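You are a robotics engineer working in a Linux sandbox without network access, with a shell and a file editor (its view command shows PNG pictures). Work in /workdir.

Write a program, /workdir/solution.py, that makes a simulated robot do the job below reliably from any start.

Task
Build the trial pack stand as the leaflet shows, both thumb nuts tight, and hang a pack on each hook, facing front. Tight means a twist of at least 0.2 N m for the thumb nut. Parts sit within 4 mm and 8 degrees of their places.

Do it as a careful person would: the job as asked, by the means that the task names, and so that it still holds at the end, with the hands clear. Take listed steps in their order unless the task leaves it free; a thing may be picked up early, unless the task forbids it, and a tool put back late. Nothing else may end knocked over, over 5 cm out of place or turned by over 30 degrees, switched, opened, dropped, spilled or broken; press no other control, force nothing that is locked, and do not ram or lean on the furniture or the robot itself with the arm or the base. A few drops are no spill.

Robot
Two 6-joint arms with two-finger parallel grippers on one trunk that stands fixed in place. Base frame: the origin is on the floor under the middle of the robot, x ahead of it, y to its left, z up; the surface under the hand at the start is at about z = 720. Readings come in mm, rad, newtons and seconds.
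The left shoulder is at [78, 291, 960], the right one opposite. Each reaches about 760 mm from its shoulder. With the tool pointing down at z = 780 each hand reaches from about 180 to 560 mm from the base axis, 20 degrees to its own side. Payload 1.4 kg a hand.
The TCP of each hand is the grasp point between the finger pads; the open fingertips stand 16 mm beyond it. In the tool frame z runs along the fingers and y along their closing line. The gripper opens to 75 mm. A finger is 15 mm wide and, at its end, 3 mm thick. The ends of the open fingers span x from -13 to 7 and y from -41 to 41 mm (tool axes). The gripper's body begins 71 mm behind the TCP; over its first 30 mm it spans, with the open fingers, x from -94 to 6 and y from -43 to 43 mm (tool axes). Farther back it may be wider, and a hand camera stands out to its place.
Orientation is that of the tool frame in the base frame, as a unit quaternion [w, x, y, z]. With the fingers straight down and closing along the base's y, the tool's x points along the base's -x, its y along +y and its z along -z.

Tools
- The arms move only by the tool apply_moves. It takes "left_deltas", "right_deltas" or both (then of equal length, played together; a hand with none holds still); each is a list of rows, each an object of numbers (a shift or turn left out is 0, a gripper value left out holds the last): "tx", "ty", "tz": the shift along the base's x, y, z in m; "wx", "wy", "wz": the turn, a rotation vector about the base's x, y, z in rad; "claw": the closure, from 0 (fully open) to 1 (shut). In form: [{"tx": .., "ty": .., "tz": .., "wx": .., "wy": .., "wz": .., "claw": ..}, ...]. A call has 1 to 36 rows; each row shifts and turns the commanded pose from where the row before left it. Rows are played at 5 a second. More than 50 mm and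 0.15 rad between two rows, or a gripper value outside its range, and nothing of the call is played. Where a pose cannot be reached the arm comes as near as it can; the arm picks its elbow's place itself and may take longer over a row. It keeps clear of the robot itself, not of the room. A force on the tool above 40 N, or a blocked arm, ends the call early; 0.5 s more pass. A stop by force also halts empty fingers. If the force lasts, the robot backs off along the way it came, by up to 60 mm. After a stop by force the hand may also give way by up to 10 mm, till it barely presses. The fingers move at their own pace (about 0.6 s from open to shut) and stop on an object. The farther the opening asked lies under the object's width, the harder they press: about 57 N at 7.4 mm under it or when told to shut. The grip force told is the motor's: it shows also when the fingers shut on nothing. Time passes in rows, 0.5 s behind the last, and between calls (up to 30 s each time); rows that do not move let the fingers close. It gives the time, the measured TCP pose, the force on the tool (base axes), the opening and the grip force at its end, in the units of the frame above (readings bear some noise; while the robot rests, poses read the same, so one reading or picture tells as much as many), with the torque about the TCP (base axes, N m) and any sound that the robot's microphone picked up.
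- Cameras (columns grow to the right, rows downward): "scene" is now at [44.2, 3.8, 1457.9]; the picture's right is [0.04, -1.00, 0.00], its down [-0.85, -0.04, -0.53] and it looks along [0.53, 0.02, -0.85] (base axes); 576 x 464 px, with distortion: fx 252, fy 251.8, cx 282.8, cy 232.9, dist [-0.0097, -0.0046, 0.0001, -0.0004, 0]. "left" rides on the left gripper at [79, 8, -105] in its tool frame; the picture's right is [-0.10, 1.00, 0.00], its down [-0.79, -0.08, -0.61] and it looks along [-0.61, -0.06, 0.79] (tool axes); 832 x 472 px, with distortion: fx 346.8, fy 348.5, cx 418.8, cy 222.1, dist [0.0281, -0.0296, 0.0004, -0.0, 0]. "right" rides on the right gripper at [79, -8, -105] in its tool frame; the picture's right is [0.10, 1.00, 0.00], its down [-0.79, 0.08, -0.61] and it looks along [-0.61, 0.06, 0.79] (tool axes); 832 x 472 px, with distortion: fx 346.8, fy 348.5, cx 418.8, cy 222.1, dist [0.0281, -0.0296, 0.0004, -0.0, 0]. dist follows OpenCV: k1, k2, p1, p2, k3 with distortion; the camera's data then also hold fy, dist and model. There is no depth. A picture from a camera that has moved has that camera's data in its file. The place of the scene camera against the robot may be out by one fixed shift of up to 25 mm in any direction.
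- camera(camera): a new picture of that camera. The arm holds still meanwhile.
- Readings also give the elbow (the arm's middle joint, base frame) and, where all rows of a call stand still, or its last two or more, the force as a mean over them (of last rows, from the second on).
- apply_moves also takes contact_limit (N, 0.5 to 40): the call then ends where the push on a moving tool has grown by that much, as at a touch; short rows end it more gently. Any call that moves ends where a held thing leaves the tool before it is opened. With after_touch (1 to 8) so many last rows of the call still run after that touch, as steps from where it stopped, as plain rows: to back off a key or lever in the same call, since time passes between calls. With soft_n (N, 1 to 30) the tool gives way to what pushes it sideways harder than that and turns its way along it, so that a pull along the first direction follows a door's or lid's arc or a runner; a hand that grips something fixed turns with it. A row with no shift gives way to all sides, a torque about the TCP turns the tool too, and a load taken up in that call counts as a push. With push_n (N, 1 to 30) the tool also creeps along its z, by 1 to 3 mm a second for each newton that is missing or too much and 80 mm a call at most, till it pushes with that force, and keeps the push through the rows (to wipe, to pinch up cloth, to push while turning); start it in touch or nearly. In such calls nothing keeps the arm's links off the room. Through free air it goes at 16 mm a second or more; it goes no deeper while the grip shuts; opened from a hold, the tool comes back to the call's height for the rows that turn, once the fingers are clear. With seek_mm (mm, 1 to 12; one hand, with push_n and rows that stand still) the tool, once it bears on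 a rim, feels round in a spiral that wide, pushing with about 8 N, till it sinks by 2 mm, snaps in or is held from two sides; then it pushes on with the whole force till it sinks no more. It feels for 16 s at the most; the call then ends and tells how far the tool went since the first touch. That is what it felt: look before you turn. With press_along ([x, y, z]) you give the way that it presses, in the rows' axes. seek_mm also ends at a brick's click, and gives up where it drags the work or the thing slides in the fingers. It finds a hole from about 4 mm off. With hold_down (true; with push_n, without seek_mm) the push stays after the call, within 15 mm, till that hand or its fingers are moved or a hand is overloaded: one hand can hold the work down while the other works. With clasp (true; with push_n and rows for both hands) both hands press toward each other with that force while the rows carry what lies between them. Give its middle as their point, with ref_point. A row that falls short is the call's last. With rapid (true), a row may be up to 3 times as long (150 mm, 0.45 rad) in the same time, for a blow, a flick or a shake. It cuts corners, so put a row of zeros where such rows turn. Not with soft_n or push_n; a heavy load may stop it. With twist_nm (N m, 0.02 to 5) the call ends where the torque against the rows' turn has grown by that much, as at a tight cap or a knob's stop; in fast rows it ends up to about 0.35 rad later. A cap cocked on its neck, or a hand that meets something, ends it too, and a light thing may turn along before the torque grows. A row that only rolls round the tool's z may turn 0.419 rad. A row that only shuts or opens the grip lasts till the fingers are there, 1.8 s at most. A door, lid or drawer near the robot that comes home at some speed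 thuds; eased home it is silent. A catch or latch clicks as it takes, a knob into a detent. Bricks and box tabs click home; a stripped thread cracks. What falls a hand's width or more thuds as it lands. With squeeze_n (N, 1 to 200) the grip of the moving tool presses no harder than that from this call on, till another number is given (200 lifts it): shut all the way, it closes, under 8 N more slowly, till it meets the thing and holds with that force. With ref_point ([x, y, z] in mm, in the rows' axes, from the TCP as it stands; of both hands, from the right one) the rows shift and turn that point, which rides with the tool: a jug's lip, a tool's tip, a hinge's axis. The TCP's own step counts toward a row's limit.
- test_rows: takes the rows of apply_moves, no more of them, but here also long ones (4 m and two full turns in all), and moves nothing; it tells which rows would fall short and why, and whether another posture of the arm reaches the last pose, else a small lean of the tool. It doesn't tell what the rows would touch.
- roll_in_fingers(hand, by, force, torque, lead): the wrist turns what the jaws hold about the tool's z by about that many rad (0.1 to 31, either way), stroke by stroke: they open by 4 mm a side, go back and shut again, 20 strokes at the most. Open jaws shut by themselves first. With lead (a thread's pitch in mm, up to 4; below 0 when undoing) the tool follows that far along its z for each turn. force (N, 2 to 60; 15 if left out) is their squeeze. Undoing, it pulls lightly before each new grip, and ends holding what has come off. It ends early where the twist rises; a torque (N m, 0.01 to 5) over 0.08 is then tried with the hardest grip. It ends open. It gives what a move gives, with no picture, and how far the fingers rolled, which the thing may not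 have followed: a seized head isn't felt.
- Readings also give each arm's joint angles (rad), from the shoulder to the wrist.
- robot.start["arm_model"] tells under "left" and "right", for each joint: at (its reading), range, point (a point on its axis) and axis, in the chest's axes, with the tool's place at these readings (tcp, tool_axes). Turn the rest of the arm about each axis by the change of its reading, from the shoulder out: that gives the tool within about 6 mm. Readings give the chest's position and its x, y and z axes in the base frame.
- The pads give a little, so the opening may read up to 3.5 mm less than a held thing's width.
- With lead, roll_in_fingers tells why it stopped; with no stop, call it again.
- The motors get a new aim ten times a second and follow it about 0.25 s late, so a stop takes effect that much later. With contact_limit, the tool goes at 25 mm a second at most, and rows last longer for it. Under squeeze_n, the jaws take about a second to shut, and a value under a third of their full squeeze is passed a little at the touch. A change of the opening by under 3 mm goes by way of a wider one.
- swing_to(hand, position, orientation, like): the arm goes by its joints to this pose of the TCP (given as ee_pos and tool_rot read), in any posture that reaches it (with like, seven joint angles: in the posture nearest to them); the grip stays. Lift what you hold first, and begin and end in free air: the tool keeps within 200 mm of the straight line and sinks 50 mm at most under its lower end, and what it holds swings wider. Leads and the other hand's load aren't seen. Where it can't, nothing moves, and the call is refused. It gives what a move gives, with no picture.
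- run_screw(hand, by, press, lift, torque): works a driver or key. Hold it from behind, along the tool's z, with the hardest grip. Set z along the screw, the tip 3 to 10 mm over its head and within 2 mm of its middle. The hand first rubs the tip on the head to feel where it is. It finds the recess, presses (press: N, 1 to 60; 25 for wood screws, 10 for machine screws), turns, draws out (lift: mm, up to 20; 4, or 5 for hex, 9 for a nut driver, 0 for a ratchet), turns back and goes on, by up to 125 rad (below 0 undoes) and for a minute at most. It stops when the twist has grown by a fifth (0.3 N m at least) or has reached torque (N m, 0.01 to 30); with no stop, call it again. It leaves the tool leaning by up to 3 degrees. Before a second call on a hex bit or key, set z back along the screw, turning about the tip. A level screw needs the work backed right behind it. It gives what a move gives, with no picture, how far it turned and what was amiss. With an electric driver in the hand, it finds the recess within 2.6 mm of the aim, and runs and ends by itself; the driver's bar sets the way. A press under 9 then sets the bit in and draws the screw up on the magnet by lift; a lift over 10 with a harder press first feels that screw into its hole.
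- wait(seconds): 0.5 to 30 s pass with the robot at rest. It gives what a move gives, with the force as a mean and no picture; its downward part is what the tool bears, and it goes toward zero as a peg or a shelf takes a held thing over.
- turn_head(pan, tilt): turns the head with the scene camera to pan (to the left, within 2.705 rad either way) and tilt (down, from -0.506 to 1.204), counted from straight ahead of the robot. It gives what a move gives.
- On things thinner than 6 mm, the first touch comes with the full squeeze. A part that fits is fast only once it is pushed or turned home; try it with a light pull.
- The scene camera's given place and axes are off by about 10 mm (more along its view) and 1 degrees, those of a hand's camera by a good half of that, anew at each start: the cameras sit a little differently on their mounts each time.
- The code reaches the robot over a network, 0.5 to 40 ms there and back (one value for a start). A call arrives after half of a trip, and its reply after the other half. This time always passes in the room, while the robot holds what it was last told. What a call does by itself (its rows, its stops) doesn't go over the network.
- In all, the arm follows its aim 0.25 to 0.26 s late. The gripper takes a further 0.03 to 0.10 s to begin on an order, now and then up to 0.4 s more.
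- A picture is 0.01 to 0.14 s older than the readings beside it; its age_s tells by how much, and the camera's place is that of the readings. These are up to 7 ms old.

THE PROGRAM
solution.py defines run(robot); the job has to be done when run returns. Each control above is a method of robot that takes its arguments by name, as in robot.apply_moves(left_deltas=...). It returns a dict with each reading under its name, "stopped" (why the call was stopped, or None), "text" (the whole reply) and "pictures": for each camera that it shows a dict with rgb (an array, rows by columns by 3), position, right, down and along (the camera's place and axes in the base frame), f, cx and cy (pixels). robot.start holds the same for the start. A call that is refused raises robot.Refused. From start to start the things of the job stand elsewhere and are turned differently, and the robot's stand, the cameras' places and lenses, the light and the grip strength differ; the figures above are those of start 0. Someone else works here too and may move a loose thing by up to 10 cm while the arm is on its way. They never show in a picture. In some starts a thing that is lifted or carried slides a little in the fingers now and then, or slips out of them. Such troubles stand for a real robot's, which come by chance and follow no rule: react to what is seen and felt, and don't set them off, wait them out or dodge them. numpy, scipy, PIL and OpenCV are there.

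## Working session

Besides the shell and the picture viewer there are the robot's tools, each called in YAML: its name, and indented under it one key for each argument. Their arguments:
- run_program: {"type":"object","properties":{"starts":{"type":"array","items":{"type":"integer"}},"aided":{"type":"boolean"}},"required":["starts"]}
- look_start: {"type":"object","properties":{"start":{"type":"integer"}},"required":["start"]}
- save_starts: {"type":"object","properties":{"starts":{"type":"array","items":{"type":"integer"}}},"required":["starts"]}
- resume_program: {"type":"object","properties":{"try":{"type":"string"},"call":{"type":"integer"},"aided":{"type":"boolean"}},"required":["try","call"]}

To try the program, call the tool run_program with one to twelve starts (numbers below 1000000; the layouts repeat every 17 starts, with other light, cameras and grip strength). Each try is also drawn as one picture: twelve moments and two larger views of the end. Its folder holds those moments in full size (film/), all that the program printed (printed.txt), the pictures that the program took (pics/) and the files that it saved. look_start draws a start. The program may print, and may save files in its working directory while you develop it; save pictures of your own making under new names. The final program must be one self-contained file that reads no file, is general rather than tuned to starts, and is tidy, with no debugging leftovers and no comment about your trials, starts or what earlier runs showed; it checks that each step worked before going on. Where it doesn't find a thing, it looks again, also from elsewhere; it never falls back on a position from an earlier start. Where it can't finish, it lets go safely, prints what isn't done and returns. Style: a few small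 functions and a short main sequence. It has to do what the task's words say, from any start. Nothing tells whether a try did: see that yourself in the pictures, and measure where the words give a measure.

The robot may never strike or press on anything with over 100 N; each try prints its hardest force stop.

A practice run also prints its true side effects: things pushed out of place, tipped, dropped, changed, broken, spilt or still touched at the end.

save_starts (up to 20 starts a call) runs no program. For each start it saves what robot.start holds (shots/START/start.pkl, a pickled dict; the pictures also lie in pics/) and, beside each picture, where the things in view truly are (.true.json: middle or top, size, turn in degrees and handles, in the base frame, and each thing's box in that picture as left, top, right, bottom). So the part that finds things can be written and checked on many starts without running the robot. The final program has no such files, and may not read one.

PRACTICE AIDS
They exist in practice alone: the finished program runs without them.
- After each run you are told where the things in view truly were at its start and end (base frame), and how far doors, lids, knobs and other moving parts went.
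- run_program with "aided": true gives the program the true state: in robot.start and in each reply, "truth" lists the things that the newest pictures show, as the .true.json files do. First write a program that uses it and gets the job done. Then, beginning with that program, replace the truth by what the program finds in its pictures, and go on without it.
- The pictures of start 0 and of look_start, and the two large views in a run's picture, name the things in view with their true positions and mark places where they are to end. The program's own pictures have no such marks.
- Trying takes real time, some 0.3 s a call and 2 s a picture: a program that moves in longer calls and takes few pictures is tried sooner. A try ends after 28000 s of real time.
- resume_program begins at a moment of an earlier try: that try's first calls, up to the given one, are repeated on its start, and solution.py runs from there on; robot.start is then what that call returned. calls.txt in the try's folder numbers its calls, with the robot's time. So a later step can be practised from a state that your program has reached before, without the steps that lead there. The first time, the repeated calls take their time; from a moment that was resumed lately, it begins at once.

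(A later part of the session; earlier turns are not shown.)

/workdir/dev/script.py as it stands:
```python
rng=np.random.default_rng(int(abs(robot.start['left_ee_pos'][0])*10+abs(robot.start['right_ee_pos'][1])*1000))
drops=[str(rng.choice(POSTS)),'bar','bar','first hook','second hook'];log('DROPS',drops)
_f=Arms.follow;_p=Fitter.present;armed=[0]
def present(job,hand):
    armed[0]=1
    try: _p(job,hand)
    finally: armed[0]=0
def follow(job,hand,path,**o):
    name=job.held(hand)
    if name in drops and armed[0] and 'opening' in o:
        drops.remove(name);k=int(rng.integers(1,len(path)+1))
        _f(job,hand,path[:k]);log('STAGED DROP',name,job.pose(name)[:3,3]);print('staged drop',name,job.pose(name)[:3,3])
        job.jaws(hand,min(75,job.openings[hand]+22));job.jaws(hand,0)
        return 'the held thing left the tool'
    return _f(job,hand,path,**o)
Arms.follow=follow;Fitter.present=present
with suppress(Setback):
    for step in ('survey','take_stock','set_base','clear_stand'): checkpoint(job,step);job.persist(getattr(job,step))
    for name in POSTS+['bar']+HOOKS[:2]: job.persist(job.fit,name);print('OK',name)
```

```bash
cd /workdir/dev; for s in 109 110 112 114 120; do echo "=== $s"; grep -n "Setback\|Not done\|DROP\|staged" /workdir/runs/066_start$s/printed.txt | head -20; done; echo; ./lg 066_start109 . 170 | grep -n -i "bar" | head -70
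```

```text
=== 109
1:staged drop left post [463.4 212.6 896.8]
2:Setback: the arm was stopped: the held thing left the tool.
3:Setback: there is no way to take the left post to its place.
6:staged drop bar [ 368.6  117.3 1001.5]
7:Setback: the arm was stopped: the held thing left the tool.
8:Setback: the bar is not where it was.
9:Setback: the bar cannot be found.
10:Setback: the bar cannot be found.
11:Setback: there is no way to take the bar to its place.
12:Setback: there is no way to take the bar to its place.
13:Setback: the fingers did not close on the bar as they should.
14:Setback: there is no way to take the bar to its place.
=== 110
1:staged drop left post [456.4  -4.9 840.5]
2:Setback: the arm was stopped: the held thing left the tool.
5:staged drop bar [387.1 141.9 852.7]
6:Setback: the arm was stopped: the held thing left the tool.
7:Setback: the bar cannot be found.
8:Setback: the bar cannot be found.
9:Setback: the bar cannot be found.
10:Setback: the bar cannot be found.
11:Setback: there is no way to take the bar to its place.
12:Setback: the bar cannot be found.
13:Setback: the bar cannot be found.
=== 112
1:staged drop left post [414.4 -86.  840.9]
2:Setback: the arm was stopped: the held thing left the tool.
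3:Setback: the arm was stopped: stopped in row 1 (left hand): the held thing left the tool; the commanded pose is now the measured one.
4:Setback: the left post is not where it was.
5:Setback: the arm was stopped: stopped in row 1 (left hand): the force on the tool passed its limit at 40 N (the readings are from after the stop); the commanded pose is now the measured one.
8:Setback: the bar has slipped out of the hand.
9:Setback: the arm was stopped: stopped in row 2 (left hand): the held thing left the tool; the commanded pose is now the measured one.
10:staged drop bar [ 409.8   39.7 1099.4]
11:Setback: the arm was stopped: the held thing left the tool.
12:Setback: the bar cannot be found.
13:Setback: the bar cannot be found.
14:Setback: the bar cannot be found.
15:Setback: there is no way to take the bar to its place.
16:Setback: the bar cannot be found.
=== 114
1:staged drop left post [ 540.5 -111.6  825.3]
2:Setback: the arm was stopped: the held thing left the tool.
5:staged drop bar [ 545.7 -200.6  839.6]
6:Setback: the arm was stopped: the held thing left the tool.
7:Setback: the bar cannot be found.
8:Setback: the bar cannot be found.
9:Setback: the bar cannot be found.
10:Setback: there is no way to take the bar to its place.
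11:Setback: the fingers did not close on the bar as they should.
12:Setback: the bar cannot be gripped as it has to be.
13:Setback: the bar is not where it was.
=== 120
1:staged drop left post [448.9  81.5 822.9]
2:Setback: the arm was stopped: the held thing left the tool.
5:staged drop bar [365.5  20.8 923.8]
6:Setback: the arm was stopped: the held thing left the tool.
7:Setback: the bar cannot be found.
8:Setback: the bar cannot be found.
9:Setback: the bar cannot be found.
10:Setback: the bar cannot be found.
11:Setback: the bar cannot be found.
12:Setback: the bar cannot be found.
13:Setback: the bar cannot be found.

1:DROPS ['left post', 'bar', 'bar', 'first hook', 'second hook']
11:#8 spot bar
24: #11 left basb:76 holh:86 blup:81 firh:28 sech:88 rigp:53 barb:83 lefp:79 firn:92 sup76
27: #14 left basb:89 holh:83 barb:76 firn:88 lefp:87 secn:95 sup86
31: #19 right basb:73 barb:68 blup:78 holh:83 grep:- sup72
34: #22 right basb:83 grep:79 blup:74 barb:81 secn:82 sup67
44: #28 right basb:87 barb:78 holh:82 rigp:74 firh:30 sech:79 lefp:65 firn:87 sup84
55: #37 right basb:68 holh:86 barb:63 firh:71 thih:82 lefp:76 sech:87 sup75
58: #40 right basb:86 barb:81 holh:86 firh:71 lefp:84 firn:91 sup77
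78:#51 put_aside bar
79:#51 plan bar [0. 0. 0.] 
80:#51 grasp bar left grip(p30 w6 b7) [0. 0. 0.]
82: #55 left basb:73 holh:83 barb:79 grep:70 firn:82 lefp:79 secn:- firh:91 sup81
83: #58 left basb:77 barb:78 holh:84 firn:80 grep:71 lefp:- firh:80 sup78
85: #69 left basb:70 holh:80 barb:74 firh:65 firn:82 lefp:63 grep:67 secn:83 sup80
86:#69 plan bar [0. 0. 0.] 
90: #72 left barb:69 holh:81 thih:84 sech:76
92: #79 left barb:63 holh:82 thih:77 sech:79
105: #101 left barb:68 holh:78 blup:77 firh:82 sech:74 thih:71 basb:50 sup54
107: #107 left holh:80 blup:84 barb:83 basb:66 firh:80 sech:74 thih:77 firn:85 secn:- sup69
111: #111 left basb:76 holh:81 barb:72 firh:77 sech:79 thih:83 sup76
112: #115 left basb:70 holh:81 barb:73 firh:84 thih:77 sech:73 sup73
113: #125 left basb:67 holh:77 blup:83 barb:62 firh:77 sech:74 thih:83 sup53
114: #127 left basb:59 blup:79 barb:68 holh:90 firn:77 firh:51 sup42
144: #176 left holh:77 basb:61 firh:75 barb:85 lefp:- sup63
145: #178 left barb:68 basb:69 holh:81 firh:79 blup:97 sech:88 sup75
146: #180 left barb:80 holh:69 basb:58 firh:75 blup:89 secn:74 sup75
171: #222 left holh:84 barb:71 blup:80 basb:85 firh:72 sech:79 thih:66 secn:86 lefp:72 rigp:- sup80
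172: #225 left holh:84 barb:70 basb:79 blup:84 firh:70 sech:87 secn:86 thih:79 lefp:- sup71
173: #234 left holh:85 barb:78 basb:70 blup:86 firh:69 secn:84 sech:74 rigp:- sup64
174: #236 left holh:82 barb:72 basb:72 blup:82 firh:66 secn:85 rigp:69 lefp:- sup66
175: #238 left holh:77 basb:72 barb:70 blup:82 rigp:61 secn:85 firh:69 lefp:82 thih:75 sup64
176: #240 left holh:82 basb:75 blup:80 barb:69 rigp:59 secn:87 lefp:82 thih:74 firh:79 sech:81 sup68
177: #242 left holh:81 basb:75 blup:80 rigp:67 barb:65 lefp:84 secn:84 thih:81 sech:88 sup68
178: #244 left holh:81 basb:73 blup:80 rigp:68 barb:66 lefp:76 secn:86 thih:77 sech:88 sup65
182: #249 left holh:79 basb:91 barb:81 blup:90 firh:60 lefp:71 firn:88 grep:64 sup83
196: #253 left holh:80 barb:80 lefp:75 sech:84 thih:82 rigp:86
197: #257 left holh:80 barb:72 lefp:76 sech:86 thih:79 rigp:-
199: #266 left holh:80 thih:89 lefp:76 barb:84 sech:89
213: #273 left basb:86 holh:84 rigp:67 firh:80 sech:79 lefp:20 barb:82 sup81
372: #453 left basb:90 holh:81 barb:76 lefp:56 blup:67 firh:64 sech:77 rigp:87 sup86
376: #456 left holh:80 basb:90 barb:74 lefp:53 blup:67 firh:62 sech:79 rigp:90 sup86
380: #465 left basb:90 barb:75 lefp:54 rigp:92 sup87
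384: #471 left basb:90 barb:75 lefp:54 rigp:93 sup89
390: #481 left holh:79 basb:90 barb:74 lefp:53 blup:72 firh:54 rigp:78 sech:71 sup88
393:==== checkpoint bar call 481
394:#481 fit bar
396:#481 fetch bar
397:#481 plan bar [ 0.3 -0. 42. ] 
398:#481 grasp bar left grip(p10 w6 b7) [0. 0. 0.]
401: #487 left holh:85 barb:75 firh:74 sech:80 thih:82 secn:89
402: #491 left holh:81 barb:78 firh:73 sech:79 thih:83 secn:88
404: #498 left holh:81 sech:77 firh:74 thih:84 barb:72 secn:85
405:#498 plan bar [ 0.3 -0. 42. ] 
408:STAGED DROP bar [ 368.6 117.3 1001.5]
413: !! check_load the bar has slipped out of the hand
414:==== checkpoint bar call 502
415:#502 fit bar
418: #505 left basb:84 holh:84 barb:5 blup:92 lefp:78 rigp:65 sup75
421:#505 locate bar
425: RESOLVE bar 1 False 0.022 [394.6 109.6 739. ] [ 9.7 -2.5 -0.1]
427: RESOLVE bar 1 False 0.020 [305. 549.2 733.1] [ -0.3 0.1 -10. ]
428: RESOLVE bar 1 False 0.020 [304.4 549.1 733.1] [ -0.2 0.2 -10. ]
432: RESOLVE bar 1 False 0.009 [378.2 119.8 736.1] [ 9.7 -2.5 0.4]
436: RESOLVE bar 1 False 0.012 [384.2 126.7 737.8] [ 4.2 -1.4 -9. ]
440: RESOLVE bar 1 False -0.005 [190. 150. 731.5] [ 0. 0. -10.]
445: RESOLVE bar 1 False -0.006 [408.5 84.7 740.2] [ 4.4 -0.6 -9. ]
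450: RESOLVE bar 1 False 0.017 [559.2 147.2 736.6] [ 4.8 1.1 -8.7]
454: RESOLVE bar 1 True 0.037 [395.9 108.4 736.4] [ 9.7 -2.6 0.1]
456: #536 left basb:87 barb:60 blup:87 holh:88 lefp:67 firh:68 sup79
```

```bash
cd /workdir/dev; ls; cat mk.sh; cat drop*.py 2>/dev/null | head -120
```

```text
bak
crop.py
dbg.py
ed.py
g1.pkl
g1.py
g2.py
g3.pkl
g3.py
g4.py
g5.py
g6.py
g7.py
geo.py
head0.py
k0.py
lay.py
lg
lib.py
mc.py
mc2.py
mc3.py
mk.sh
mont.py
n.txt
near.py
ovs.py
script.py
script_drop.py
script_whole.py
shapes0.py
src
t1.py
t10.py
t11.py
t12.py
t13.py
t14.py
t15.py
t16.py
t17.py
t2.py
t3.py
t4.py
t5.py
t6.py
t7.py
t8.py
t9.py
tail.py
v0.py
x1.py
#!/bin/sh
cd /workdir/dev; cat src/*.py tail.py > /workdir/solution.py; python -m py_compile /workdir/solution.py
```

```bash
cd /workdir/dev; for s in 109 110 112 114 120; do echo "=== $s"; grep "STAGED DROP bar\|RESOLVE bar\|cannot be found" /workdir/runs/066_start$s/log.txt | sed 's/  */ /g' | cut -c1-110 | head -34; done; ls /workdir/runs/066_start110 /workdir/runs/066_start110/pics | head -40; cat tail.py | head -150
```

```text
=== 109
STAGED DROP bar [ 368.6 117.3 1001.5]
 RESOLVE bar 1 False 0.022 [394.6 109.6 739. ] [ 9.7 -2.5 -0.1]
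 RESOLVE bar 1 False 0.020 [305. 549.2 733.1] [ -0.3 0.1 -10. ]
 RESOLVE bar 1 False 0.020 [304.4 549.1 733.1] [ -0.2 0.2 -10. ]
 RESOLVE bar 1 False 0.009 [378.2 119.8 736.1] [ 9.7 -2.5 0.4]
 RESOLVE bar 1 False 0.012 [384.2 126.7 737.8] [ 4.2 -1.4 -9. ]
 RESOLVE bar 1 False -0.005 [190. 150. 731.5] [ 0. 0. -10.]
 RESOLVE bar 1 False -0.006 [408.5 84.7 740.2] [ 4.4 -0.6 -9. ]
 RESOLVE bar 1 False 0.017 [559.2 147.2 736.6] [ 4.8 1.1 -8.7]
 RESOLVE bar 1 True 0.037 [395.9 108.4 736.4] [ 9.7 -2.6 0.1]
 RESOLVE bar 3 False 0.114 [395.6 108.4 736.7] [ 9.7 -2.5 0.1]
 RESOLVE bar 1 False -0.007 [340.3 106.7 731.3] [ 4.4 1.2 -8.9]
 RESOLVE bar 1 False 0.004 [393.1 595.4 726.3] [ 9.9 -0.1 -1. ]
 RESOLVE bar 1 False 0.003 [ 601.1 -339.4 729. ] [-2.4 -9.7 0.1]
 RESOLVE bar 1 False 0.022 [558.8 84. 734.7] [ 4.6 -0.2 -8.9]
 !! locate the bar cannot be found
 RESOLVE bar 1 False 0.019 [304.3 548.1 732.7] [ -0.1 0.1 -10. ]
 RESOLVE bar 1 False 0.019 [304.2 548.1 732.7] [ -0.1 0.1 -10. ]
 RESOLVE bar 1 False 0.004 [389.8 591.8 729.1] [10. -0.2 -0.9]
 RESOLVE bar 1 False -0.010 [190. 160. 731.5] [ -0. -0. -10.]
 RESOLVE bar 1 False 0.016 [ 603.4 -336.6 729.6] [ 0. 10. 0.]
 RESOLVE bar 1 True 0.035 [558. 26.5 729.9] [ 5.8 -0. -8.1]
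 RESOLVE bar 3 True 0.125 [555.2 -19.9 736. ] [ 5.1 -0.1 -8.6]
 RESOLVE bar 1 False 0.024 [552.4 -24.4 728.3] [ 0.1 -0.4 -10. ]
 RESOLVE bar 1 False 0.017 [309.9 547.9 732.9] [ 0.1 0.1 -10. ]
 RESOLVE bar 1 False 0.020 [306.3 549.6 735.7] [ 0.1 -0.1 10. ]
 RESOLVE bar 1 True 0.032 [558. -73.7 729.1] [ 6. -0.2 -8. ]
 RESOLVE bar 3 False 0.051 [553.6 -5.6 734.3] [ 4.5 -0.3 -8.9]
 RESOLVE bar 1 False -0.006 [393.9 -62.4 732.7] [-4.3 -1.9 8.8]
 RESOLVE bar 1 True 0.033 [394.6 108.2 737.4] [ 9.7 -2.5 0.3]
 RESOLVE bar 3 False 0.121 [395.4 108.5 737.1] [ 9.7 -2.5 0.1]
 RESOLVE bar 1 False -0.011 [554.8 541.1 730.2] [ 0.1 4.1 -9.1]
 RESOLVE bar 1 False -0.011 [230. 285. 731.5] [ 0. 0. -10.]
 RESOLVE bar 1 False 0.011 [598. 113.5 733.1] [-2.4 -4.5 -8.6]
=== 110
STAGED DROP bar [387.1 141.9 852.7]
 RESOLVE bar 1 False -0.002 [389.6 143.1 734.9] [ 9.8 -1.6 0.9]
 RESOLVE bar 1 False 0.010 [310.5 544. 731.9] [ 0.6 4.9 -8.7]
 RESOLVE bar 1 False 0.009 [310.4 544. 731.9] [ 0.6 4.9 -8.7]
 RESOLVE bar 1 False -0.007 [359.6 166.1 730.5] [ 0.1 0.4 -10. ]
 RESOLVE bar 1 False -0.010 [340. -45. 739.7] [-2.6 -3.7 -8.9]
 RESOLVE bar 1 False -0.001 [394.1 153. 740.3] [ 4.7 0.4 -8.8]
 RESOLVE bar 1 False 0.006 [388.7 142.5 742.2] [-3.7 1.2 9.2]
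 RESOLVE bar 1 False -0.004 [374.4 127.5 738.4] [ 9.7 -2.4 0.3]
 RESOLVE bar 1 False 0.000 [415.9 258.9 730.7] [ 0.5 -0. -10. ]
 RESOLVE bar 1 False -0.003 [194.5 -16.2 732.1] [-4.7 0.2 -8.8]
 RESOLVE bar 1 False 0.006 [198.4 104.1 736.7] [ 4.8 -0.1 8.8]
 RESOLVE bar 1 False -0.002 [468.6 234.8 731.9] [ -0.1 -0.1 -10. ]
 RESOLVE bar 1 False 0.002 [469.6 160.6 737.7] [ -0.3 0. -10. ]
 !! locate the bar cannot be found
 RESOLVE bar 1 False 0.009 [298.2 543.7 732. ] [ 0.3 5. -8.7]
 RESOLVE bar 1 False 0.010 [322.4 545.6 730.9] [-0.4 4.9 -8.7]
 RESOLVE bar 1 False 0.013 [200.2 338.9 728.8] [-10. -0. -0.4]
 RESOLVE bar 1 False -0.000 [375. 548.8 728.2] [ 0. 10. 0.1]
 RESOLVE bar 1 False 0.007 [383.3 149.8 739. ] [ 3.4 -1.3 -9.3]
 RESOLVE bar 1 False 0.008 [ 188.4 -264.5 731.4] [ 0.2 -0.2 -10. ]
 RESOLVE bar 1 True 0.031 [386.6 145. 742.2] [-0.3 0. 10. ]
 RESOLVE bar 3 False -0.049 [361.5 135.6 732.2] [ 4. -1.4 -9.1]
 RESOLVE bar 1 False -0.018 [475. 470. 731.7] [ 4.5 0.8 -8.9]
 RESOLVE bar 1 False -0.004 [451.2 42.6 736.9] [ 9.7 -2.5 0.1]
 RESOLVE bar 1 False 0.003 [ 182.8 -231.2 727.9] [-10. -0.1 -0. ]
 RESOLVE bar 1 False 0.016 [ 191.1 -376.5 735. ] [ 0.5 0.1 10. ]
 RESOLVE bar 1 False 0.005 [197.6 68.8 733.6] [-4.6 0.6 -8.9]
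 RESOLVE bar 1 False 0.003 [205.8 544.2 730.8] [ 0.3 4.4 -9. ]
 !! locate the bar cannot be found
 RESOLVE bar 1 False 0.016 [331. 548.4 733.2] [ -0. -0. -10.]
 RESOLVE bar 1 False 0.016 [331.1 548.4 733.2] [ -0. -0. -10.]
 RESOLVE bar 1 False 0.008 [190.6 280.3 731.7] [ 0.2 0.1 -10. ]
 RESOLVE bar 1 False 0.003 [197.2 347.2 733.2] [-4.2 0.1 -9.1]
=== 112
 RESOLVE bar 1 True 0.056 [438.9 343.4 733.1] [ 0.2 -0.3 10. ]
 RESOLVE bar 3 True 0.286 [439.7 344.8 731.2] [-0. 0. 10.]
STAGED DROP bar [ 409.8 39.7 1099.4]
 RESOLVE bar 1 False -0.003 [575.6 -43.9 728.6] [9.8 2. 0. ]
 RESOLVE bar 1 True 0.031 [498.8 30.3 734.6] [4.4 0.4 9. ]
 RESOLVE bar 3 False 0.086 [579. 45.7 732.4] [ 5. 0.2 -8.7]
 RESOLVE bar 1 True 0.026 [493.6 83.6 728.7] [10. 0.9 -0.1]
 RESOLVE bar 3 False 0.082 [577.8 102.6 733.3] [ 4.2 0.2 -9.1]
 RESOLVE bar 1 False -0.006 [455. 125. 737.] [9.1 4.2 0. ]
 RESOLVE bar 1 False -0.009 [422.9 37.8 741.6] [-4.6 0.5 -8.9]
 RESOLVE bar 1 False -0.001 [436.1 200.5 731.6] [ -0.1 0. -10. ]
 RESOLVE bar 1 False 0.012 [582.2 -46.3 734.2] [ 4.4 -0.9 -8.9]
 RESOLVE bar 1 False -0.005 [443.9 29.5 739.3] [ 4.5 -0.2 -8.9]
 RESOLVE bar 1 False 0.002 [435.4 185. 731.9] [ 4.4 0.1 -9. ]
 RESOLVE bar 1 True 0.030 [585.9 510.9 729.9] [ 0. -10. 0.2]
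 RESOLVE bar 3 False 0.003 [567.5 510.7 727.2] [-0. 4.7 8.8]
 RESOLVE bar 1 False -0.001 [416.1 61.5 736.7] [-4.8 -0.2 -8.8]
 RESOLVE bar 1 False -0.004 [389.3 7.4 740.4] [10. 0.5 0.1]
 RESOLVE bar 1 False -0.003 [ 180. -375. 731.5] [ 0. 0. -10.]
 !! locate the bar cannot be found
 RESOLVE bar 1 False 0.022 [488.6 39.2 728.1] [ 9.9 1.4 -0.1]
 RESOLVE bar 1 False 0.022 [488.9 39.4 728.4] [ 9.9 1.4 -0.1]
 RESOLVE bar 1 False 0.006 [350.4 495.3 731.6] [ 0. -0. -10.]
 RESOLVE bar 1 False -0.003 [366.2 -14.2 741.1] [-4. 2. -8.9]
 RESOLVE bar 1 False 0.004 [570.2 165.9 734.9] [-0.4 0.2 10. ]
 RESOLVE bar 1 False -0.005 [343.8 184.7 733.4] [ 4.4 -0.4 -9. ]
 RESOLVE bar 1 False 0.018 [666.4 221.5 734.6] [-2.5 -3.8 -8.9]
 RESOLVE bar 1 True 0.041 [239.7 507.3 725.3] [ -0.1 0.4 -10. ]
 RESOLVE bar 3 False 0.079 [231.5 511.4 738.7] [ -0.1 0.7 -10. ]
 RESOLVE bar 1 False -0.020 [ 235. -400. 731.5] [ -0. -0. -10.]
 RESOLVE bar 1 False -0.005 [340. -65. 739.5] [ 0. -0. -10.]
 RESOLVE bar 1 False -0.008 [427.2 40.8 737.3] [-4.6 0.4 -8.9]
 RESOLVE bar 1 False -0.008 [380.7 84.6 745.4] [ 2.8 -4.4 -8.5]
 RESOLVE bar 1 False -0.003 [350. -85. 739.7] [ 4.5 -0.8 -8.9]
=== 114
STAGED DROP bar [ 545.7 -200.6 839.6]
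 RESOLVE bar 1 True 0.028 [ 531.7 -233.9 739.4] [ 5. -8.7 -0.4]
 RESOLVE bar 3 False 0.044 [ 557.3 -228.6 732.9] [-5.6 8.2 0.7]
 RESOLVE bar 1 False 0.021 [ 581.8 -209.9 730.5] [ 6.1 -7.9 0.2]
 RESOLVE bar 1 False 0.021 [ 580. -207.6 730.4] [-6.1 8. -0.2]
 RESOLVE bar 1 False 0.020 [ 579.7 -217.2 729.5] [ 5.6 -8.3 -0.2]
 RESOLVE bar 1 False 0.014 [ 590.2 -199.8 729.6] [-5.4 8.4 -0. ]
 RESOLVE bar 1 False -0.006 [420. 240. 731.7] [-3.9 -2.3 -8.9]
 RESOLVE bar 1 False -0.000 [ 476.6 -431.2 732.9] [-0.8 0. 10. ]
 RESOLVE bar 1 False 0.000 [246.9 302.4 730.8] [-4.5 0.6 -8.9]
 RESOLVE bar 1 False -0.004 [376.6 182.4 730.3] [ 9.7 -2.5 0.6]
 RESOLVE bar 1 False 0.011 [ 589.9 -210.5 729.3] [ 5.9 -8. -0.4]
 RESOLVE bar 1 True 0.026 [ 577.6 -204.5 736.5] [-4.9 8.7 -0.3]
 RESOLVE bar 3 False 0.039 [ 547. -215.1 738.3] [-4.4 8.9 1. ]
 RESOLVE bar 1 False 0.008 [605.3 498.3 730.3] [ -0. -0. -10.]
 RESOLVE bar 1 False 0.012 [254.4 189.9 729.9] [-4.7 0. -8.9]
 !! locate the bar cannot be found
 RESOLVE bar 1 False 0.023 [ 546.4 -228.9 739.3] [ 5.7 -8.2 -0. ]
 RESOLVE bar 1 False 0.024 [ 546.4 -228.9 739.3] [ 5.7 -8.2 -0. ]
 RESOLVE bar 1 False -0.010 [354.2 71.7 740.7] [-4.5 0.2 8.9]
 RESOLVE bar 1 False 0.019 [ 487.1 -259. 738.8] [-5.1 8.6 -0.7]
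 RESOLVE bar 1 False -0.007 [249.3 85. 731.9] [-4.5 -0. -8.9]
 RESOLVE bar 1 False -0.004 [534.9 484.6 731.5] [ 0.2 -0. -10. ]
 RESOLVE bar 1 False 0.010 [699.6 119.5 731.5] [ 9.9 -1.1 -0.4]
 RESOLVE bar 1 True 0.036 [ 577.4 -221.2 730.8] [ 5.7 -8.1 -1.1]
 RESOLVE bar 3 False 0.034 [ 536.7 -247.9 739.6] [-6.4 7.7 0.9]
 RESOLVE bar 1 False 0.018 [242.3 0.1 731.8] [ -0.4 -0.1 -10. ]
 RESOLVE bar 1 False -0.012 [435. 180. 739.5] [ 0. -0. -10.]
 RESOLVE bar 1 False 0.000 [ 241.8 -149.2 732.1] [ -0.4 -0.1 -10. ]
 RESOLVE bar 1 False 0.002 [711.1 230.4 732.7] [ 0.2 0.1 10. ]
 RESOLVE bar 1 False 0.001 [456.5 219.4 734.9] [-0.1 -0.3 10. ]
 !! locate the bar cannot be found
 RESOLVE bar 1 False 0.024 [ 546.4 -228.8 739.3] [ 5.7 -8.2 -0. ]
 RESOLVE bar 1 False 0.024 [ 546.4 -228.9 739.3] [ 5.7 -8.2 -0. ]
=== 120
STAGED DROP bar [365.5 20.8 923.8]
 RESOLVE bar 1 True 0.031 [550.4 10.9 731.8] [ 5. 1.1 -8.6]
 RESOLVE bar 3 False 0.081 [548. 93.8 736. ] [ 5. 0.1 -8.7]
 RESOLVE bar 1 False 0.008 [714.9 339.8 731.4] [ 0.1 0.1 -10. ]
 RESOLVE bar 1 False 0.008 [714.9 339.8 731.4] [ 0.1 0. -10. ]
 RESOLVE bar 1 True 0.035 [547.7 79.2 733.9] [ 4.2 -0.1 -9.1]
 RESOLVE bar 3 False 0.065 [549.2 58.3 735.4] [ 5. 0. -8.7]
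 RESOLVE bar 1 False -0.007 [338.3 82.7 733.7] [ 4.4 -0.6 -8.9]
 RESOLVE bar 1 False -0.008 [326.6 -82.7 728.9] [-0.2 -1. -9.9]
 RESOLVE bar 1 False -0.005 [ 417.4 -106.5 734.5] [ 2.3 -4.1 8.8]
 RESOLVE bar 1 False -0.005 [443.8 101.3 738.5] [ 4.6 0.7 -8.9]
 RESOLVE bar 1 False -0.002 [350.8 150.1 737.9] [-9.9 0.6 -0.8]
 RESOLVE bar 1 False -0.003 [425.7 176.4 740.7] [ 0. 0.4 -10. ]
 RESOLVE bar 1 False 0.008 [363.3 19.7 737.9] [ 0.2 -0.1 -10. ]
 RESOLVE bar 1 False -0.006 [574.8 308.2 728.6] [-0.1 -0.5 10. ]
 RESOLVE bar 1 False -0.006 [ 396.8 -102.8 739.9] [ 0.3 0.2 -10. ]
 !! locate the bar cannot be found
 RESOLVE bar 1 False 0.008 [714.9 339.7 731.4] [ 0. 0.1 -10. ]
 RESOLVE bar 1 False 0.008 [714.9 339.7 731.4] [ 0. 0.1 -10. ]
 RESOLVE bar 1 False 0.017 [546.2 172.8 733.9] [ 4. 0.4 -9.1]
 RESOLVE bar 1 False 0.022 [593.6 508.2 728.5] [ -0. -10. 0.7]
 RESOLVE bar 1 False 0.020 [549.2 85.8 734.7] [ 5. -0. -8.7]
 RESOLVE bar 1 False -0.001 [363.9 -90.7 738.9] [ 4.6 -0.5 -8.9]
 RESOLVE bar 1 False 0.003 [352.7 -89.8 738.2] [ -0.7 -0.1 -10. ]
 RESOLVE bar 1 False -0.000 [ 284.6 -449.5 733.2] [-0.4 -4.4 -9. ]
 RESOLVE bar 1 False 0.002 [565.7 293.4 732. ] [ -0.2 0. -10. ]
 RESOLVE bar 1 False -0.018 [335. 360. 731.7] [ 4.4 1.2 -8.9]
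 RESOLVE bar 1 False 0.004 [632.6 -83. 732. ] [-2.3 4. -8.9]
 RESOLVE bar 1 False -0.012 [ 215. -445. 731.5] [ -0. 0. -10.]
 RESOLVE bar 1 False -0.003 [261. 284.8 729.3] [ 9.8 -2. -0.1]
 !! locate the bar cannot be found
 RESOLVE bar 1 False 0.008 [711.3 339.5 732.1] [ 0. 0.1 -10. ]
 RESOLVE bar 1 False 0.008 [711.3 339.5 732.1] [ 0. 0.1 -10. ]
 RESOLVE bar 1 False -0.003 [371.2 299.3 730.3] [ -0. 0.4 -10. ]
/workdir/runs/066_start110:
calls.txt
ck_0000.pkl
ck_0022.pkl
ck_0051.pkl
ck_0111.pkl
ck_0135.pkl
ck_0272.pkl
ck_0327.pkl
ck_0353.pkl
ck_0399.pkl
ck_0460.pkl
ck_0507.pkl
ck_0556.pkl
ck_0618.pkl
ck_0679.pkl
ck_0740.pkl
ck_0796.pkl
ck_0849.pkl
film
film.png
log.txt
ov_0011.jpg
ov_0014.jpg
ov_0019.jpg
ov_0022.jpg
ov_0025.jpg
ov_0028.jpg
ov_0033.jpg
ov_0036.jpg
ov_0039.jpg
ov_0045.jpg
ov_0051.jpg
ov_0055.jpg
ov_0058.jpg
ov_0070.jpg
ov_0073.jpg
ov_0081.jpg
ov_0084.jpg
ov_0088.jpg
# ======== development tail
import pickle as _pk, time as _tm, os as _os, sys as _sys, traceback as _tb
exec(open('/workdir/dev/dbg.py').read())
np.set_printoptions(precision=1,suppress=True,linewidth=220)
_LOG=open('log.txt','w',buffering=1);_T0=_tm.time()
def log(*a): print(*a,file=_LOG)
class Proxy:
    def __init__(s,r): s.r=r;s.n=0;s.start=r.start;s.Refused=r.Refused;s.truth={};s.last=r.start
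    def __getattr__(s,k):
        f=getattr(s.r,k)
        def g(**kw):
            o=f(**kw);s.n+=1
            if k=='test_rows':
                if 'would meet' in o['text']: log('   TEST',o['text'][:200])
                return o
            if k=='camera':
                if 'truth' in o: s.truth=o['truth']
                s.pic=o['pictures'][kw['camera']];return o
            s.last=o;h='left' if 'left_deltas' in kw or kw.get('hand')=='left' else 'right'
            rows=kw.get(h+'_deltas',[]);d=[sum(r.get(a,0) for r in rows)*(1000 if a[0]=='t' else 57.3) for a in('tx','ty','tz','wx','wy','wz')]
            log(f"    #{s.n} {k[:5]} {h[0]} n{len(rows)} {np.array(d)}",{a:b for a,b in kw.items() if 'deltas' not in a and a!='hand'} or '',o.get(h+'_ee_pos'),'F',o.get(h+'_ft_force'),'w',o.get(h+'_width'),'Tz',o.get(h+'_wrist_torque',[0,0,0])[2],o.get(h+'_grasp_force'),o.get('stopped') or '',*[f'{a}={b}' for a,b in o.items() if 'sound' in a or 'heard' in a])
            return o
        return g
def _wrap(cls,name,show=None):
    f=getattr(cls,name)
    def g(self,*a,**k):
        log(f'{_tm.time()-_T0:.0f}s #{self.robot.n} {name}',*[x if isinstance(x,str) else f'grip(p{x.pitch} w{x.width} b{x.centre[2,3]:.0f})' if isinstance(x,Grip) else x[:3,3] if getattr(x,'shape',0)==(4,4) else '' for x in a])
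        try: r=f(self,*a,**k)
        except Setback as e:
            if not getattr(e,'told',0): log('  !!',name,e);e.told=1
            raise
        if show: log('   ->',show(r))
        return r
    setattr(cls,name,g)
for _c,_ns in ((Arms,'travel'),(Eyes,'examine locate survey take_stock'),(Planner,'plan base_way'),(Fitter,'present watch engage release start_nut'),(Job,'fit recover set_base clear_stand inspect keep_track'),(Hands,'grasp check_load set_down fetch put_aside make_room nudge drag_base let_go')):
    for _n in _ns.split(): _wrap(_c,_n)
_gl=Fitter.glance
def _glance(self,hand,*a,**k): _gl(self,hand,*a,**k);_mate(self,'GLANCE')
Fitter.glance=_glance
def _mate(self,tag):
    m=getattr(self,'_m',None)
    if m: log('  ',tag,self.apart(m),untwist(self.offset(m.name))[3:]/DEG,'sd %.2f'%self.doubt(m)[1],*([terr(self,m.name,m.target)] if tag!=' step' and self.robot.truth else []))
_st=Fitter.steer;_wa=Fitter.watch;_pe=Eyes.peer
def _steer(self,hand,mate,*a,**k): self._m=mate;_st(self,hand,mate,*a,**k);_mate(self,' step')
def _watch(self,hand,mate,*a,**k): self._m=mate;_wa(self,hand,mate,*a,**k)
def _peer(self,hand,point,*a,**k):
    r=_pe(self,hand,point,*a,**k)
    if r is not None:
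        d=point-self.pose(hand+' camera')[:3,3];log('   ray az %.0f el %.0f d %.0f'%(np.arctan2(d[1],d[0])/DEG,np.arcsin(d[2]/norm(d))/DEG,norm(d)))
        if self.held(OTHER[hand]): _mate(self,'WATCH')
    return r
Fitter.steer=_steer;Fitter.watch=_watch;Eyes.peer=_peer
_rs=World.resolve;_tr=World.trials;_T=[]
def _trials(self,*a): _T[:]=_tr(self,*a);return list(_T)
def _resolve(self,name,views,odds,*a):
    r=_rs(self,name,views,odds,*a);T=_T
    log('   RESOLVE',name,len(views),r,*(['%.3f'%T[0][0],apply(T[0][2],KINDS[name].shape.middle),T[0][2][:3,2]*10] if T else []))
    if r and len(views)>1: cmp(self,name)
    return r
World.resolve=_resolve;World.trials=_trials
_ap=Fitter.apart
def _apart(self,m):
    r=_ap(self,m)
    if m.name in NUTS and m.target=='bar': log('   PULLED',r);cmp(self,m.name,'bar')
    return r
Fitter.apart=_apart
_wrap(Fitter,'has_caught',str);_wrap(Fitter,'sink',lambda r:round(r,1));_wrap(Eyes,'spot',str);_wrap(Arms,'glide',lambda r:round(r,2))
_oa=World.observe_all;_SUP={};_ft=World.fitted
def _fitted(self,view,name,*a):
    r=_ft(self,view,name,*a)
    if r[0]: _SUP[name]=r[0].support
    return r
World.fitted=_fitted
def _raw(job,n,view,names):
    pic=dict(job.robot.pic);pic['rgb']=cv2.imencode('.jpg',pic['rgb'],[1,96])[1]
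    _pk.dump(dict(pic=pic,camera=view.camera,names=names,cov=job.cov,slots=job.slots,parts=job.parts,openings=job.openings,truth=job.robot.truth,frames={k:(type(f).__name__,f.__dict__) for k,f in job.frames.items()}),open(f'raw_{n:04d}.pkl','wb'))
def _observe_all(self,view,names):
    n=self.robot.n;_raw(self,n,view,names);_SUP.clear();sc=_oa(self,view,names)
    log(f'   #{n} {view.camera}',' '.join(f"{k.split()[0][:3]}{k.split()[-1][0]}:{'-' if v is None else int(v*100)}" for k,v in sc.items()),*([f"sup{_SUP['base'][0]*100:.0f}"] if 'base' in _SUP else []))
    cv2.imwrite(f'ov_{n:04d}.jpg',overlay(self,view,list(sc),scores=sc)[...,::-1],[1,88])
    return sc
World.observe_all=_observe_all
def checkpoint(job,tag):
    d=dict(job.__dict__);p=d.pop('robot');d['reply']={k:v for k,v in d['reply'].items() if k!='pictures'};d['view']=d['_m']=d['watched']=d['scene']=None
    fr={k:(type(f).__name__,f.__dict__) for k,f in d.pop('frames').items()};gr={h:g.__dict__ for h,g in d.pop('grips').items()}
    _pk.dump((p.n,d,fr,gr),open(f'ck_{p.n:04d}.pkl','wb'));log(f'==== checkpoint {tag} call {p.n}')
def restore(job,f):
    n,d,fr,gr=_pk.load(open(f,'rb'));job.__dict__.update(d);job.robot.n=n;job.frames={}
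    for k,(t,dd) in fr.items(): o=object.__new__(globals()[t]);o.__dict__.update(dd);job.frames[k]=o
    for h,dd in gr.items(): o=object.__new__(Grip);o.__dict__.update(dd);job.grips[h]=o
    job.read(job.robot.start);job.setbacks=0
    job.__dict__.setdefault('lost',set());job.__dict__.setdefault('absences',Counter());job.__dict__.setdefault('mishaps',Counter());job.__dict__.setdefault('touched',set())
    job.facing={**dict.fromkeys(KINDS,0.0),**job.facing}
    job.base_places=[];job.__dict__.setdefault('fallen',set(HOOKS))
    if 'inland' not in d: job.inland=depth_in(job.table)-40
_fi=Job.fit;_rc=Job.recover
def _fit(self,name): checkpoint(self,name);_fi(self,name);cmp(self,name);rel(self,name)
def _recover(self): checkpoint(self,'setback');_rc(self)
Job.fit=_fit;Job.recover=_recover
def rel(job,name): log('REL',name,untwist(job.offset(name))*[1,1,1,57.3,57.3,57.3],'sd',np.sqrt(np.diag(job.relative(name,SEATS[name][0])[1]))*[1,1,1,57.3,57.3,57.3])
def state(job):
    for n in job.parts: T=job.pose(n);log(f'  {n:12s} on {job.frames[n].parent:10s}',apply(T,KINDS[n].shape.middle),round(yaw_of(T),1),'tilt',round(np.degrees(np.arccos(min(1,T[2,2]))),1),n in job.sure)
_run=run
def whole(job,*steps):
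    with suppress(Setback):
        for step in steps: checkpoint(job,step);job.persist(getattr(job,step))
        for name in SEATS:
            if steps or not job.done(name): job.persist(job.fit,name)
        job.persist(job.inspect)
        for name in PACKS:
            job.persist(job.fit,name)
        log('FACING',job.facing)
    job.finish()
def run(robot):
    job=Job(Proxy(robot))
    try: exec(open('/workdir/dev/script.py').read(),{**globals(),'job':job,'robot':job.robot})
    except Exception as e: log(_tb.format_exc());print('FAILED',repr(e));checkpoint(job,'failed')
    state(job);print('calls',job.robot.n,'time',round(_tm.time()-_T0))
def cmp(job,*names):
    TN={'stand base':['base'],'parts holder':['holder'],'crossbar':['bar'],'thumb nut':NUTS,'stand post':POSTS,'display hook':HOOKS,'vitamin d pack':PACKS[:1],'probiotic pack':PACKS[1:2],'melatonin pack':PACKS[2:]}
    for n in names:
        T=job.pose(n);m=apply(T,KINDS[n].shape.middle)
        c=[t for t in job.robot.truth if n in TN.get(t['name'],[])]
        if c:
            t=min(c,key=lambda t:norm(m-t['centre']));log('   TRUE',n,t['centre'],t.get('yaw'),t.get('tilt'),'err',m-t['centre'],round(yaw_of(T),1))

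_TN={'stand base':['base'],'parts holder':['holder'],'crossbar':['bar'],'thumb nut':NUTS,'stand post':POSTS,'display hook':HOOKS,'vitamin d pack':PACKS[:1],'probiotic pack':PACKS[1:2],'melatonin pack':PACKS[2:]}
def terr(job,a,b):
    e=[]
    for n in (a,b):
        m=apply(job.pose(n),KINDS[n].shape.middle);c=[t for t in job.robot.truth if n in _TN.get(t['name'],[])]
        if not c: return ''
        e.append(min((m-t['centre'] for t in c),key=norm))
    return 'ERR '+str((e[0]-e[1])@job.pose('base')[:3,:3])
```

```bash
cd /workdir/dev; grep -n "STAGED DROP bar" /workdir/runs/066_start110/log.txt; ./lg 066_start110 "STAGED DROP bar" 150 | head -50; sed -n 1,225p src/f_sight.py
```

```text
595:STAGED DROP bar [387.1 141.9 852.7]
STAGED DROP bar [387.1 141.9 852.7]
 !! travel the arm was stopped: the held thing left the tool
==== checkpoint setback call 353
#353 recover
#353 check_load right
 !! check_load the bar has slipped out of the hand
==== checkpoint bar call 353
#353 fit bar
#353 examine base
#353 travel right [ 135.2 -506.7 1000. ]
#356 travel left [361.2 117.6 876.3] 
 #359 left basb:77 holh:80 barb:8 lefp:75 firh:77 sech:80 rigp:- sup78
 ray az -48 el -51 d 291
#359 keep_track
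#359 locate bar
#359 travel left [326.4 128. 857.6] 
 #362 left basb:78 blup:79 orap:87 holh:89 rigp:75 lefp:78 grep:86 firh:62 sup78
 ray az 11 el -50 d 287
 RESOLVE bar 1 False -0.002 [389.6 143.1 734.9] [ 9.8 -1.6 0.9]
#362 travel left [ 135.2 506.7 1000. ]
 RESOLVE bar 1 False 0.010 [310.5 544. 731.9] [ 0.6 4.9 -8.7]
 RESOLVE bar 1 False 0.009 [310.4 544. 731.9] [ 0.6 4.9 -8.7]
#365 travel left [348. 123.6 857.6] 
 #368 left basb:76 holh:72 lefp:77 rigp:74 firh:71 sech:77 secn:84 sup74
 ray az -78 el -51 d 289
 RESOLVE bar 1 False -0.007 [359.6 166.1 730.5] [ 0.1 0.4 -10. ]
#368 travel left [395.9 195. 900.5] 
 #371 left basb:73 blup:75 lefp:86 holh:91 rigp:65 orap:90 sup75
 ray az -4 el -51 d 345
 RESOLVE bar 1 False -0.010 [340. -45. 739.7] [-2.6 -3.7 -8.9]
#371 travel left [240. 305.9 857.6] 
 #374 left basb:64 grep:90 lefp:64 orap:84 firn:89 secn:93 sup59
 ray az -93 el -50 d 288
 RESOLVE bar 1 False -0.001 [394.1 153. 740.3] [ 4.7 0.4 -8.8]
#374 travel left [333.4 171.6 857.6] 
 #377 left basb:81 holh:86 firh:80 lefp:78 secn:90 rigp:- sup81
 ray az -49 el -50 d 290
 RESOLVE bar 1 False 0.006 [388.7 142.5 742.2] [-3.7 1.2 9.2]
#377 travel left [350. 85.9 857.6] 
 #380 left holh:75 basb:81 firh:76 sech:73 rigp:79 secn:86 sup73
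 ray az -93 el -50 d 291
 RESOLVE bar 1 False -0.004 [374.4 127.5 738.4] [ 9.7 -2.4 0.3]
#380 travel left [350.8 394. 870. ] 
 #383 left basb:75 grep:80 orap:76 blup:92 firn:93 sup78
 ray az -36 el -65 d 291
 RESOLVE bar 1 False 0.000 [415.9 258.9 730.7] [ 0.5 -0. -10. ]
#383 travel left [ 135.2 506.7 1000. ]
#385 travel right [ 287.1 -247. 857.6] 
 #388 right basb:86 holh:83 thih:74 sech:83 firh:79 rigp:77 sup86
 ray az 62 el -54 d 265
# ---------------------------------------------------------------- seeing the table

CELL = 5.0
GRID = np.stack(np.meshgrid(np.arange(150, 900, CELL), np.arange(-650, 650, CELL), [TABLE], indexing='ij'), -1)[:, :, 0]
SEEN, GOOD, BORNE_OUT = 0.48, 0.62, 0.05
TRAYS = {'base': PLATE, 'holder': 10.0}
SHIFTED, JOSTLED = spread(3, 3, 0.3, 0.2, 0.2, 3), spread(1.5, 1.5, 1.5, 2, 2, 2)

Trial = namedtuple('Trial', 'support view pose belief')


def opened(mask, cells):
    return cv2.morphologyEx(mask.astype(np.uint8), cv2.MORPH_OPEN, np.ones((cells, cells), np.uint8))


def depth_in(mask):
    """For each cell of a map how far it lies inside a mask."""
    return CELL * np.minimum(100, cv2.distanceTransform(mask.astype(np.uint8), cv2.DIST_L2, 5))


def around(point, radius):
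    """A map that falls off from one at a point."""
    return np.exp(-((GRID[..., :2] - point[:2]) ** 2).sum(2) / radius ** 2)


def cells(points):
    indices = ((points[..., :2] - GRID[0, 0, :2]) / CELL).round().astype(np.int32)
    return np.clip(indices, 0, np.array(GRID.shape[:2]) - 1)


def on_map(layer, points):
    return layer[tuple(np.moveaxis(cells(points), -1, 0))]


def distinct(found, twin):
    """The best of some scored poses, without those that are much like a better one or its twin."""
    best = []
    for score, pose in sorted(found, key=lambda entry: -entry[0])[:400]:
        if len(best) < 8 and all(norm(untwist(inv(other) @ pose @ turn_) * [1, 1, 1, 40, 40, 40]) > 14
                                 for _, other in best for turn_ in (EYE, twin)):
            best.append((score, pose))
    return best


class World(Belief):
    """The arms, the cameras and the parts as they are believed to be, and the room left between them."""

    def __init__(self):
        super().__init__()
        self.add('table', Frame(None, shift(0, 0, TABLE)), spread(0, 0, 1, 0, 0, 0))
        self.parts, self.openings, self.fallen, self.facing = [], {}, set(HOOKS), dict.fromkeys(KINDS, 0.0)
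        self.room = self.floor = self.inland = np.full(GRID.shape[:2], 100.0)

    def place(self, name, parent, pose, cov, about=None):
        self.put(name, parent, pose, cov, about)
        self.parts = [part for part in KINDS if part in self.parts or part == name]

    def forget(self, name):
        self.parts = [part for part in self.parts if part != name]

    def askew(self, name):
        """Whether a part lies where it fell, and so maybe against a ground on which it hardly shows."""
        return name in self.fallen and self.frames[name].parent == 'table'

    def family(self, name):
        """A part and all that rides on it."""
        return [name] + [kin for part in self.parts if self.frames[part].parent == name for kin in self.family(part)]

    def hands_in(self, view):
        return [(gripper_shape(round(opening), view.camera != hand + ' camera'), self.pose(hand), 1.0)
                for hand, opening in self.openings.items()]

    def keep(self, view, label):
        """Notes where the camera and the hands were for a picture, so that it can be used after they have moved."""
        self.put(label, None, self.pose(view.camera), spread(0.8, 0.8, 0.8, 0.25, 0.25, 0.25))
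        view.hands, view.camera = self.hands_in(view), label
        return view

    def screens(self, view, skip):
        """What can stand between a camera and a part."""
        eye = self.pose(view.camera)
        things = [(KINDS[name].shape, self.pose(name), -0.2) for name in self.parts if name not in skip]
        things += view.hands or self.hands_in(view)
        return [(shape, inv(pose) @ eye, grown) for shape, pose, grown in things + [(DECK, EYE, -6.0)]]

    def model(self, name):
        return fingers_shape(round(self.openings[name], 1)) if name in SIDE else KINDS[name].shape

    def fitted(self, view, name, within=None):
        """The best fit of a part, or of a hand's fingers, and the noise that the picture's blur gives it."""
        shape, (expected, cov) = self.model(name), self.relative(name, view.camera)
        points = apply(expected, shape.points)
        middle = np.average(shape.points, 0, (view.inside(points) + 1e-6) / (points ** 2).sum(1)) * (name not in SIDE)
        ray = middle - inv(expected)[:3, 3]
        blur = (0.7 if view.camera == 'scene' else 0.35) * norm(ray) / view.focal[0]
        noise = spread(*[blur] * 3, *[0.1 + blur / min(shape.radius, 80) / DEG] * 3)
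        noise[:3, :3] += np.outer(ray, ray) / 300 ** 2
        noise = adjoint(shift(*middle)) @ noise @ adjoint(shift(*middle)).T
        screens = [] if name in SIDE else self.screens(view, [name])
        fit = best_fit(view, shape, expected, noise + (cov if within is None else within), screens)
        if fit and (fit.surprise > 30 or name != 'base' and self.painted(view, shape, fit.pose, screens) < 0.5):
            fit.score = 0.0
        if fit and name == 'base':
            fit.score = min(fit.score, 1.7 * fit.support[0])
        return fit, noise

    def observe(self, view, name, within=None):
        """Takes in a good fit. Gives its score, or None if the thing is not in view. If the fit is poor,
        it tries whether the part has shifted a little or the hand is not quite where it was thought to be."""
        fit, noise = self.fitted(view, name, within)
        if fit and fit.score < GOOD and within is None and name in self.parts:
            before = self.cov.copy()
            self.loosen(name, SHIFTED if self.frames[name].parent == 'table' else JOSTLED)
            self.loosen(self.frames[view.camera].parent or view.camera, spread(2, 2, 2, 0.4, 0.4, 0.4))
            wider = self.fitted(view, name)[0]
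            if wider and wider.score > max(SEEN + 0.05, fit.score + 0.12):
                fit = wider
            else:
                self.cov = before
        if fit and fit.score >= SEEN - 0.1 * self.askew(name):
            self.absorb(name, view.camera, fit, noise * (1 + (max(0, 0.72 - fit.score) / 0.07) ** 2))
        return fit and fit.score

    def observe_all(self, view, names):
        """Observes parts, the plainest first; if they do not agree with that one, it begins with another."""
        extent = {name: KINDS[name].shape.lengths[view.visible(KINDS[name].shape, self.relative(name, view.camera)[0],
                                                               self.screens(view, [name]))[0]].sum() for name in names}
        names = sorted((name for name in names if extent[name] > 25), key=lambda name: -extent[name])
        before, trials = (self.frames, self.cov), [(-1, {}, self.frames, self.cov)]
        for lead in names[:3]:
            self.frames, self.cov = deepcopy(before)
            scores = {name: self.observe(view, name) for name in sorted(names, key=lambda name: name != lead)}
            merit = np.mean([0.6 if score is None else score for score in scores.values()])
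            trials.append((merit, scores, self.frames, self.cov))
            if merit > GOOD:
                break
        _, scores, self.frames, self.cov = max(trials, key=lambda trial: trial[0])
        return scores

    def suppose(self, name, pose):
        """Puts a part at a pose that a search gave, and tells how far that may be out."""
        self.place(name, 'table', pose, spread(80, 80, 0.35, 0.2, 0.2, 30))
        self.facing[name] = 0.0
        return spread(3, 3, 3, 1.5, 1.5, 5 if KINDS[name].shape.radius < 70 else 2.5)

    def adopt(self, view, name, pose):
        """Takes a part to lie about at a pose if the picture bears that out."""
        if (self.observe(view, name, self.suppose(name, pose)) or 0) < SEEN:
            self.forget(name)
        return name in self.parts

    @staticmethod
    def painted(view, shape, pose, screens):
        """The share of a shape's lit spots that have their colour if it is at this pose in the camera's frame."""
        spots = view.visible(shape, pose, screens)[1]
        pixels = view.project(apply(pose, shape.spots[spots]))
        votes = view.lookup(view.colours(glare=True), pixels)[np.arange(len(spots)), shape.colours[spots]]
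        lit = (shape.colours[spots] < COLOURS.index('dark')) & (view.lookup(view.image, pixels).max(1) > 32)
        return (votes[lit].sum() + 1) / (lit.sum() + 1)

    def silhouettes(self, view, screens, margin):
        mask = np.zeros(view.size[::-1], np.uint8)
        for shape, back, _ in screens:
            for solid in shape.hulls:
                points = apply(inv(back), solid)
                if (points[:, 2] > 20).sum() > 2:
                    outline = cv2.convexHull(view.project(points[points[:, 2] > 20]).round().astype(np.int32))
                    cv2.fillConvexPoly(mask, outline, 1)
        return cv2.dilate(mask, np.ones((2 * margin + 1,) * 2, np.uint8)) > 0

    def trays(self, name):
        """The flat parts on which a part may lie."""
        return [part for part in self.parts if part in TRAYS and name not in TRAYS]

    def explained(self, view, name):
        """Where a picture shows other things than a part; of the trays only the edges and the print count."""
        mask = self.silhouettes(view, self.screens(view, self.family(name) + self.trays(name)), 1).astype(np.uint8)
        for part in self.trays(name):
            shape, pose = KINDS[part].shape, self.relative(part, view.camera)[0]
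            edges, spots = view.visible(shape, pose, [])
            printed = spots[shape.colours[spots] == COLOURS.index('red')]
            for points, reach in ((shape.points[edges], 3.3), (shape.spots[printed], 13)):
                for point in apply(pose, points):
                    radius = round(reach * view.focal[0] / point[2])
                    cv2.circle(mask, view.project(point).round().astype(int), radius, 1, -1)
        return mask > 0

    def in_range(self, view):
        """A map of the places that are near enough for a camera to make out a part."""
        return (norm(GRID - self.pose(view.camera)[:3, 3], axis=2) < 400) | (view.camera == 'scene')

    def in_sight(self, view, name):
        """A map of the places at which a picture would show a part."""
        points = apply(inv(self.pose(view.camera)), GRID)
        hidden = view.lookup(self.explained(view, name), view.project(points))
        return self.in_range(view) & view.inside(points) & ~hidden

    def odds(self, name, last=None):
        """A map of how likely a part is to lie at each place, given where it was last."""
        odds = (self.inland > -40) & (GRID[..., 0] > 170) & (GRID[..., 0] < 720) & (GRID[..., 1] > -450)
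        if name in HOOKS + POSTS:
            odds &= (depth_in(1 - opened(self.floor == 0, 9)) > 20) | (GRID[..., 0] < 290)
        return odds * (1.0 if last is None else 0.1 + 0.9 * around(last, 150))

    def rests(self, name):
        """How a part may lie: upright at first, later also toppled; upside down or wedged only after a fall."""
        kind = KINDS[name]
        if name not in self.frames:
            return kind.rests[:1]
        return kind.rests + kind.wedged if name in self.fallen else [rest for rest in kind.rests if rest[2, 2] > -0.5]

    def grounds(self, view, name, odds):
        """The places on the table and the trays at which to look for a part, and the picture's colours.
        For a part that has fallen the trays count as pale, like the table."""
        places, colours = GRID[(odds > 0) & self.in_range(view)], view.colours().copy()
        for part in self.trays(name):
            tray, back = KINDS[part].shape, inv(self.pose(part))
            on_it = (np.abs(apply(back, places)[:, :2]) < tray.high[:2]).all(1)
            places = places + np.outer(on_it, [0, 0, TRAYS[part]])
            if name in self.fallen:
                outline = self.silhouettes(view, [(tray, back @ self.pose(view.camera), 0)], 4)
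                colours[..., COLOURS.index('pale')] |= outline
        return places, colours

    def candidates(self, view, name, odds):
```

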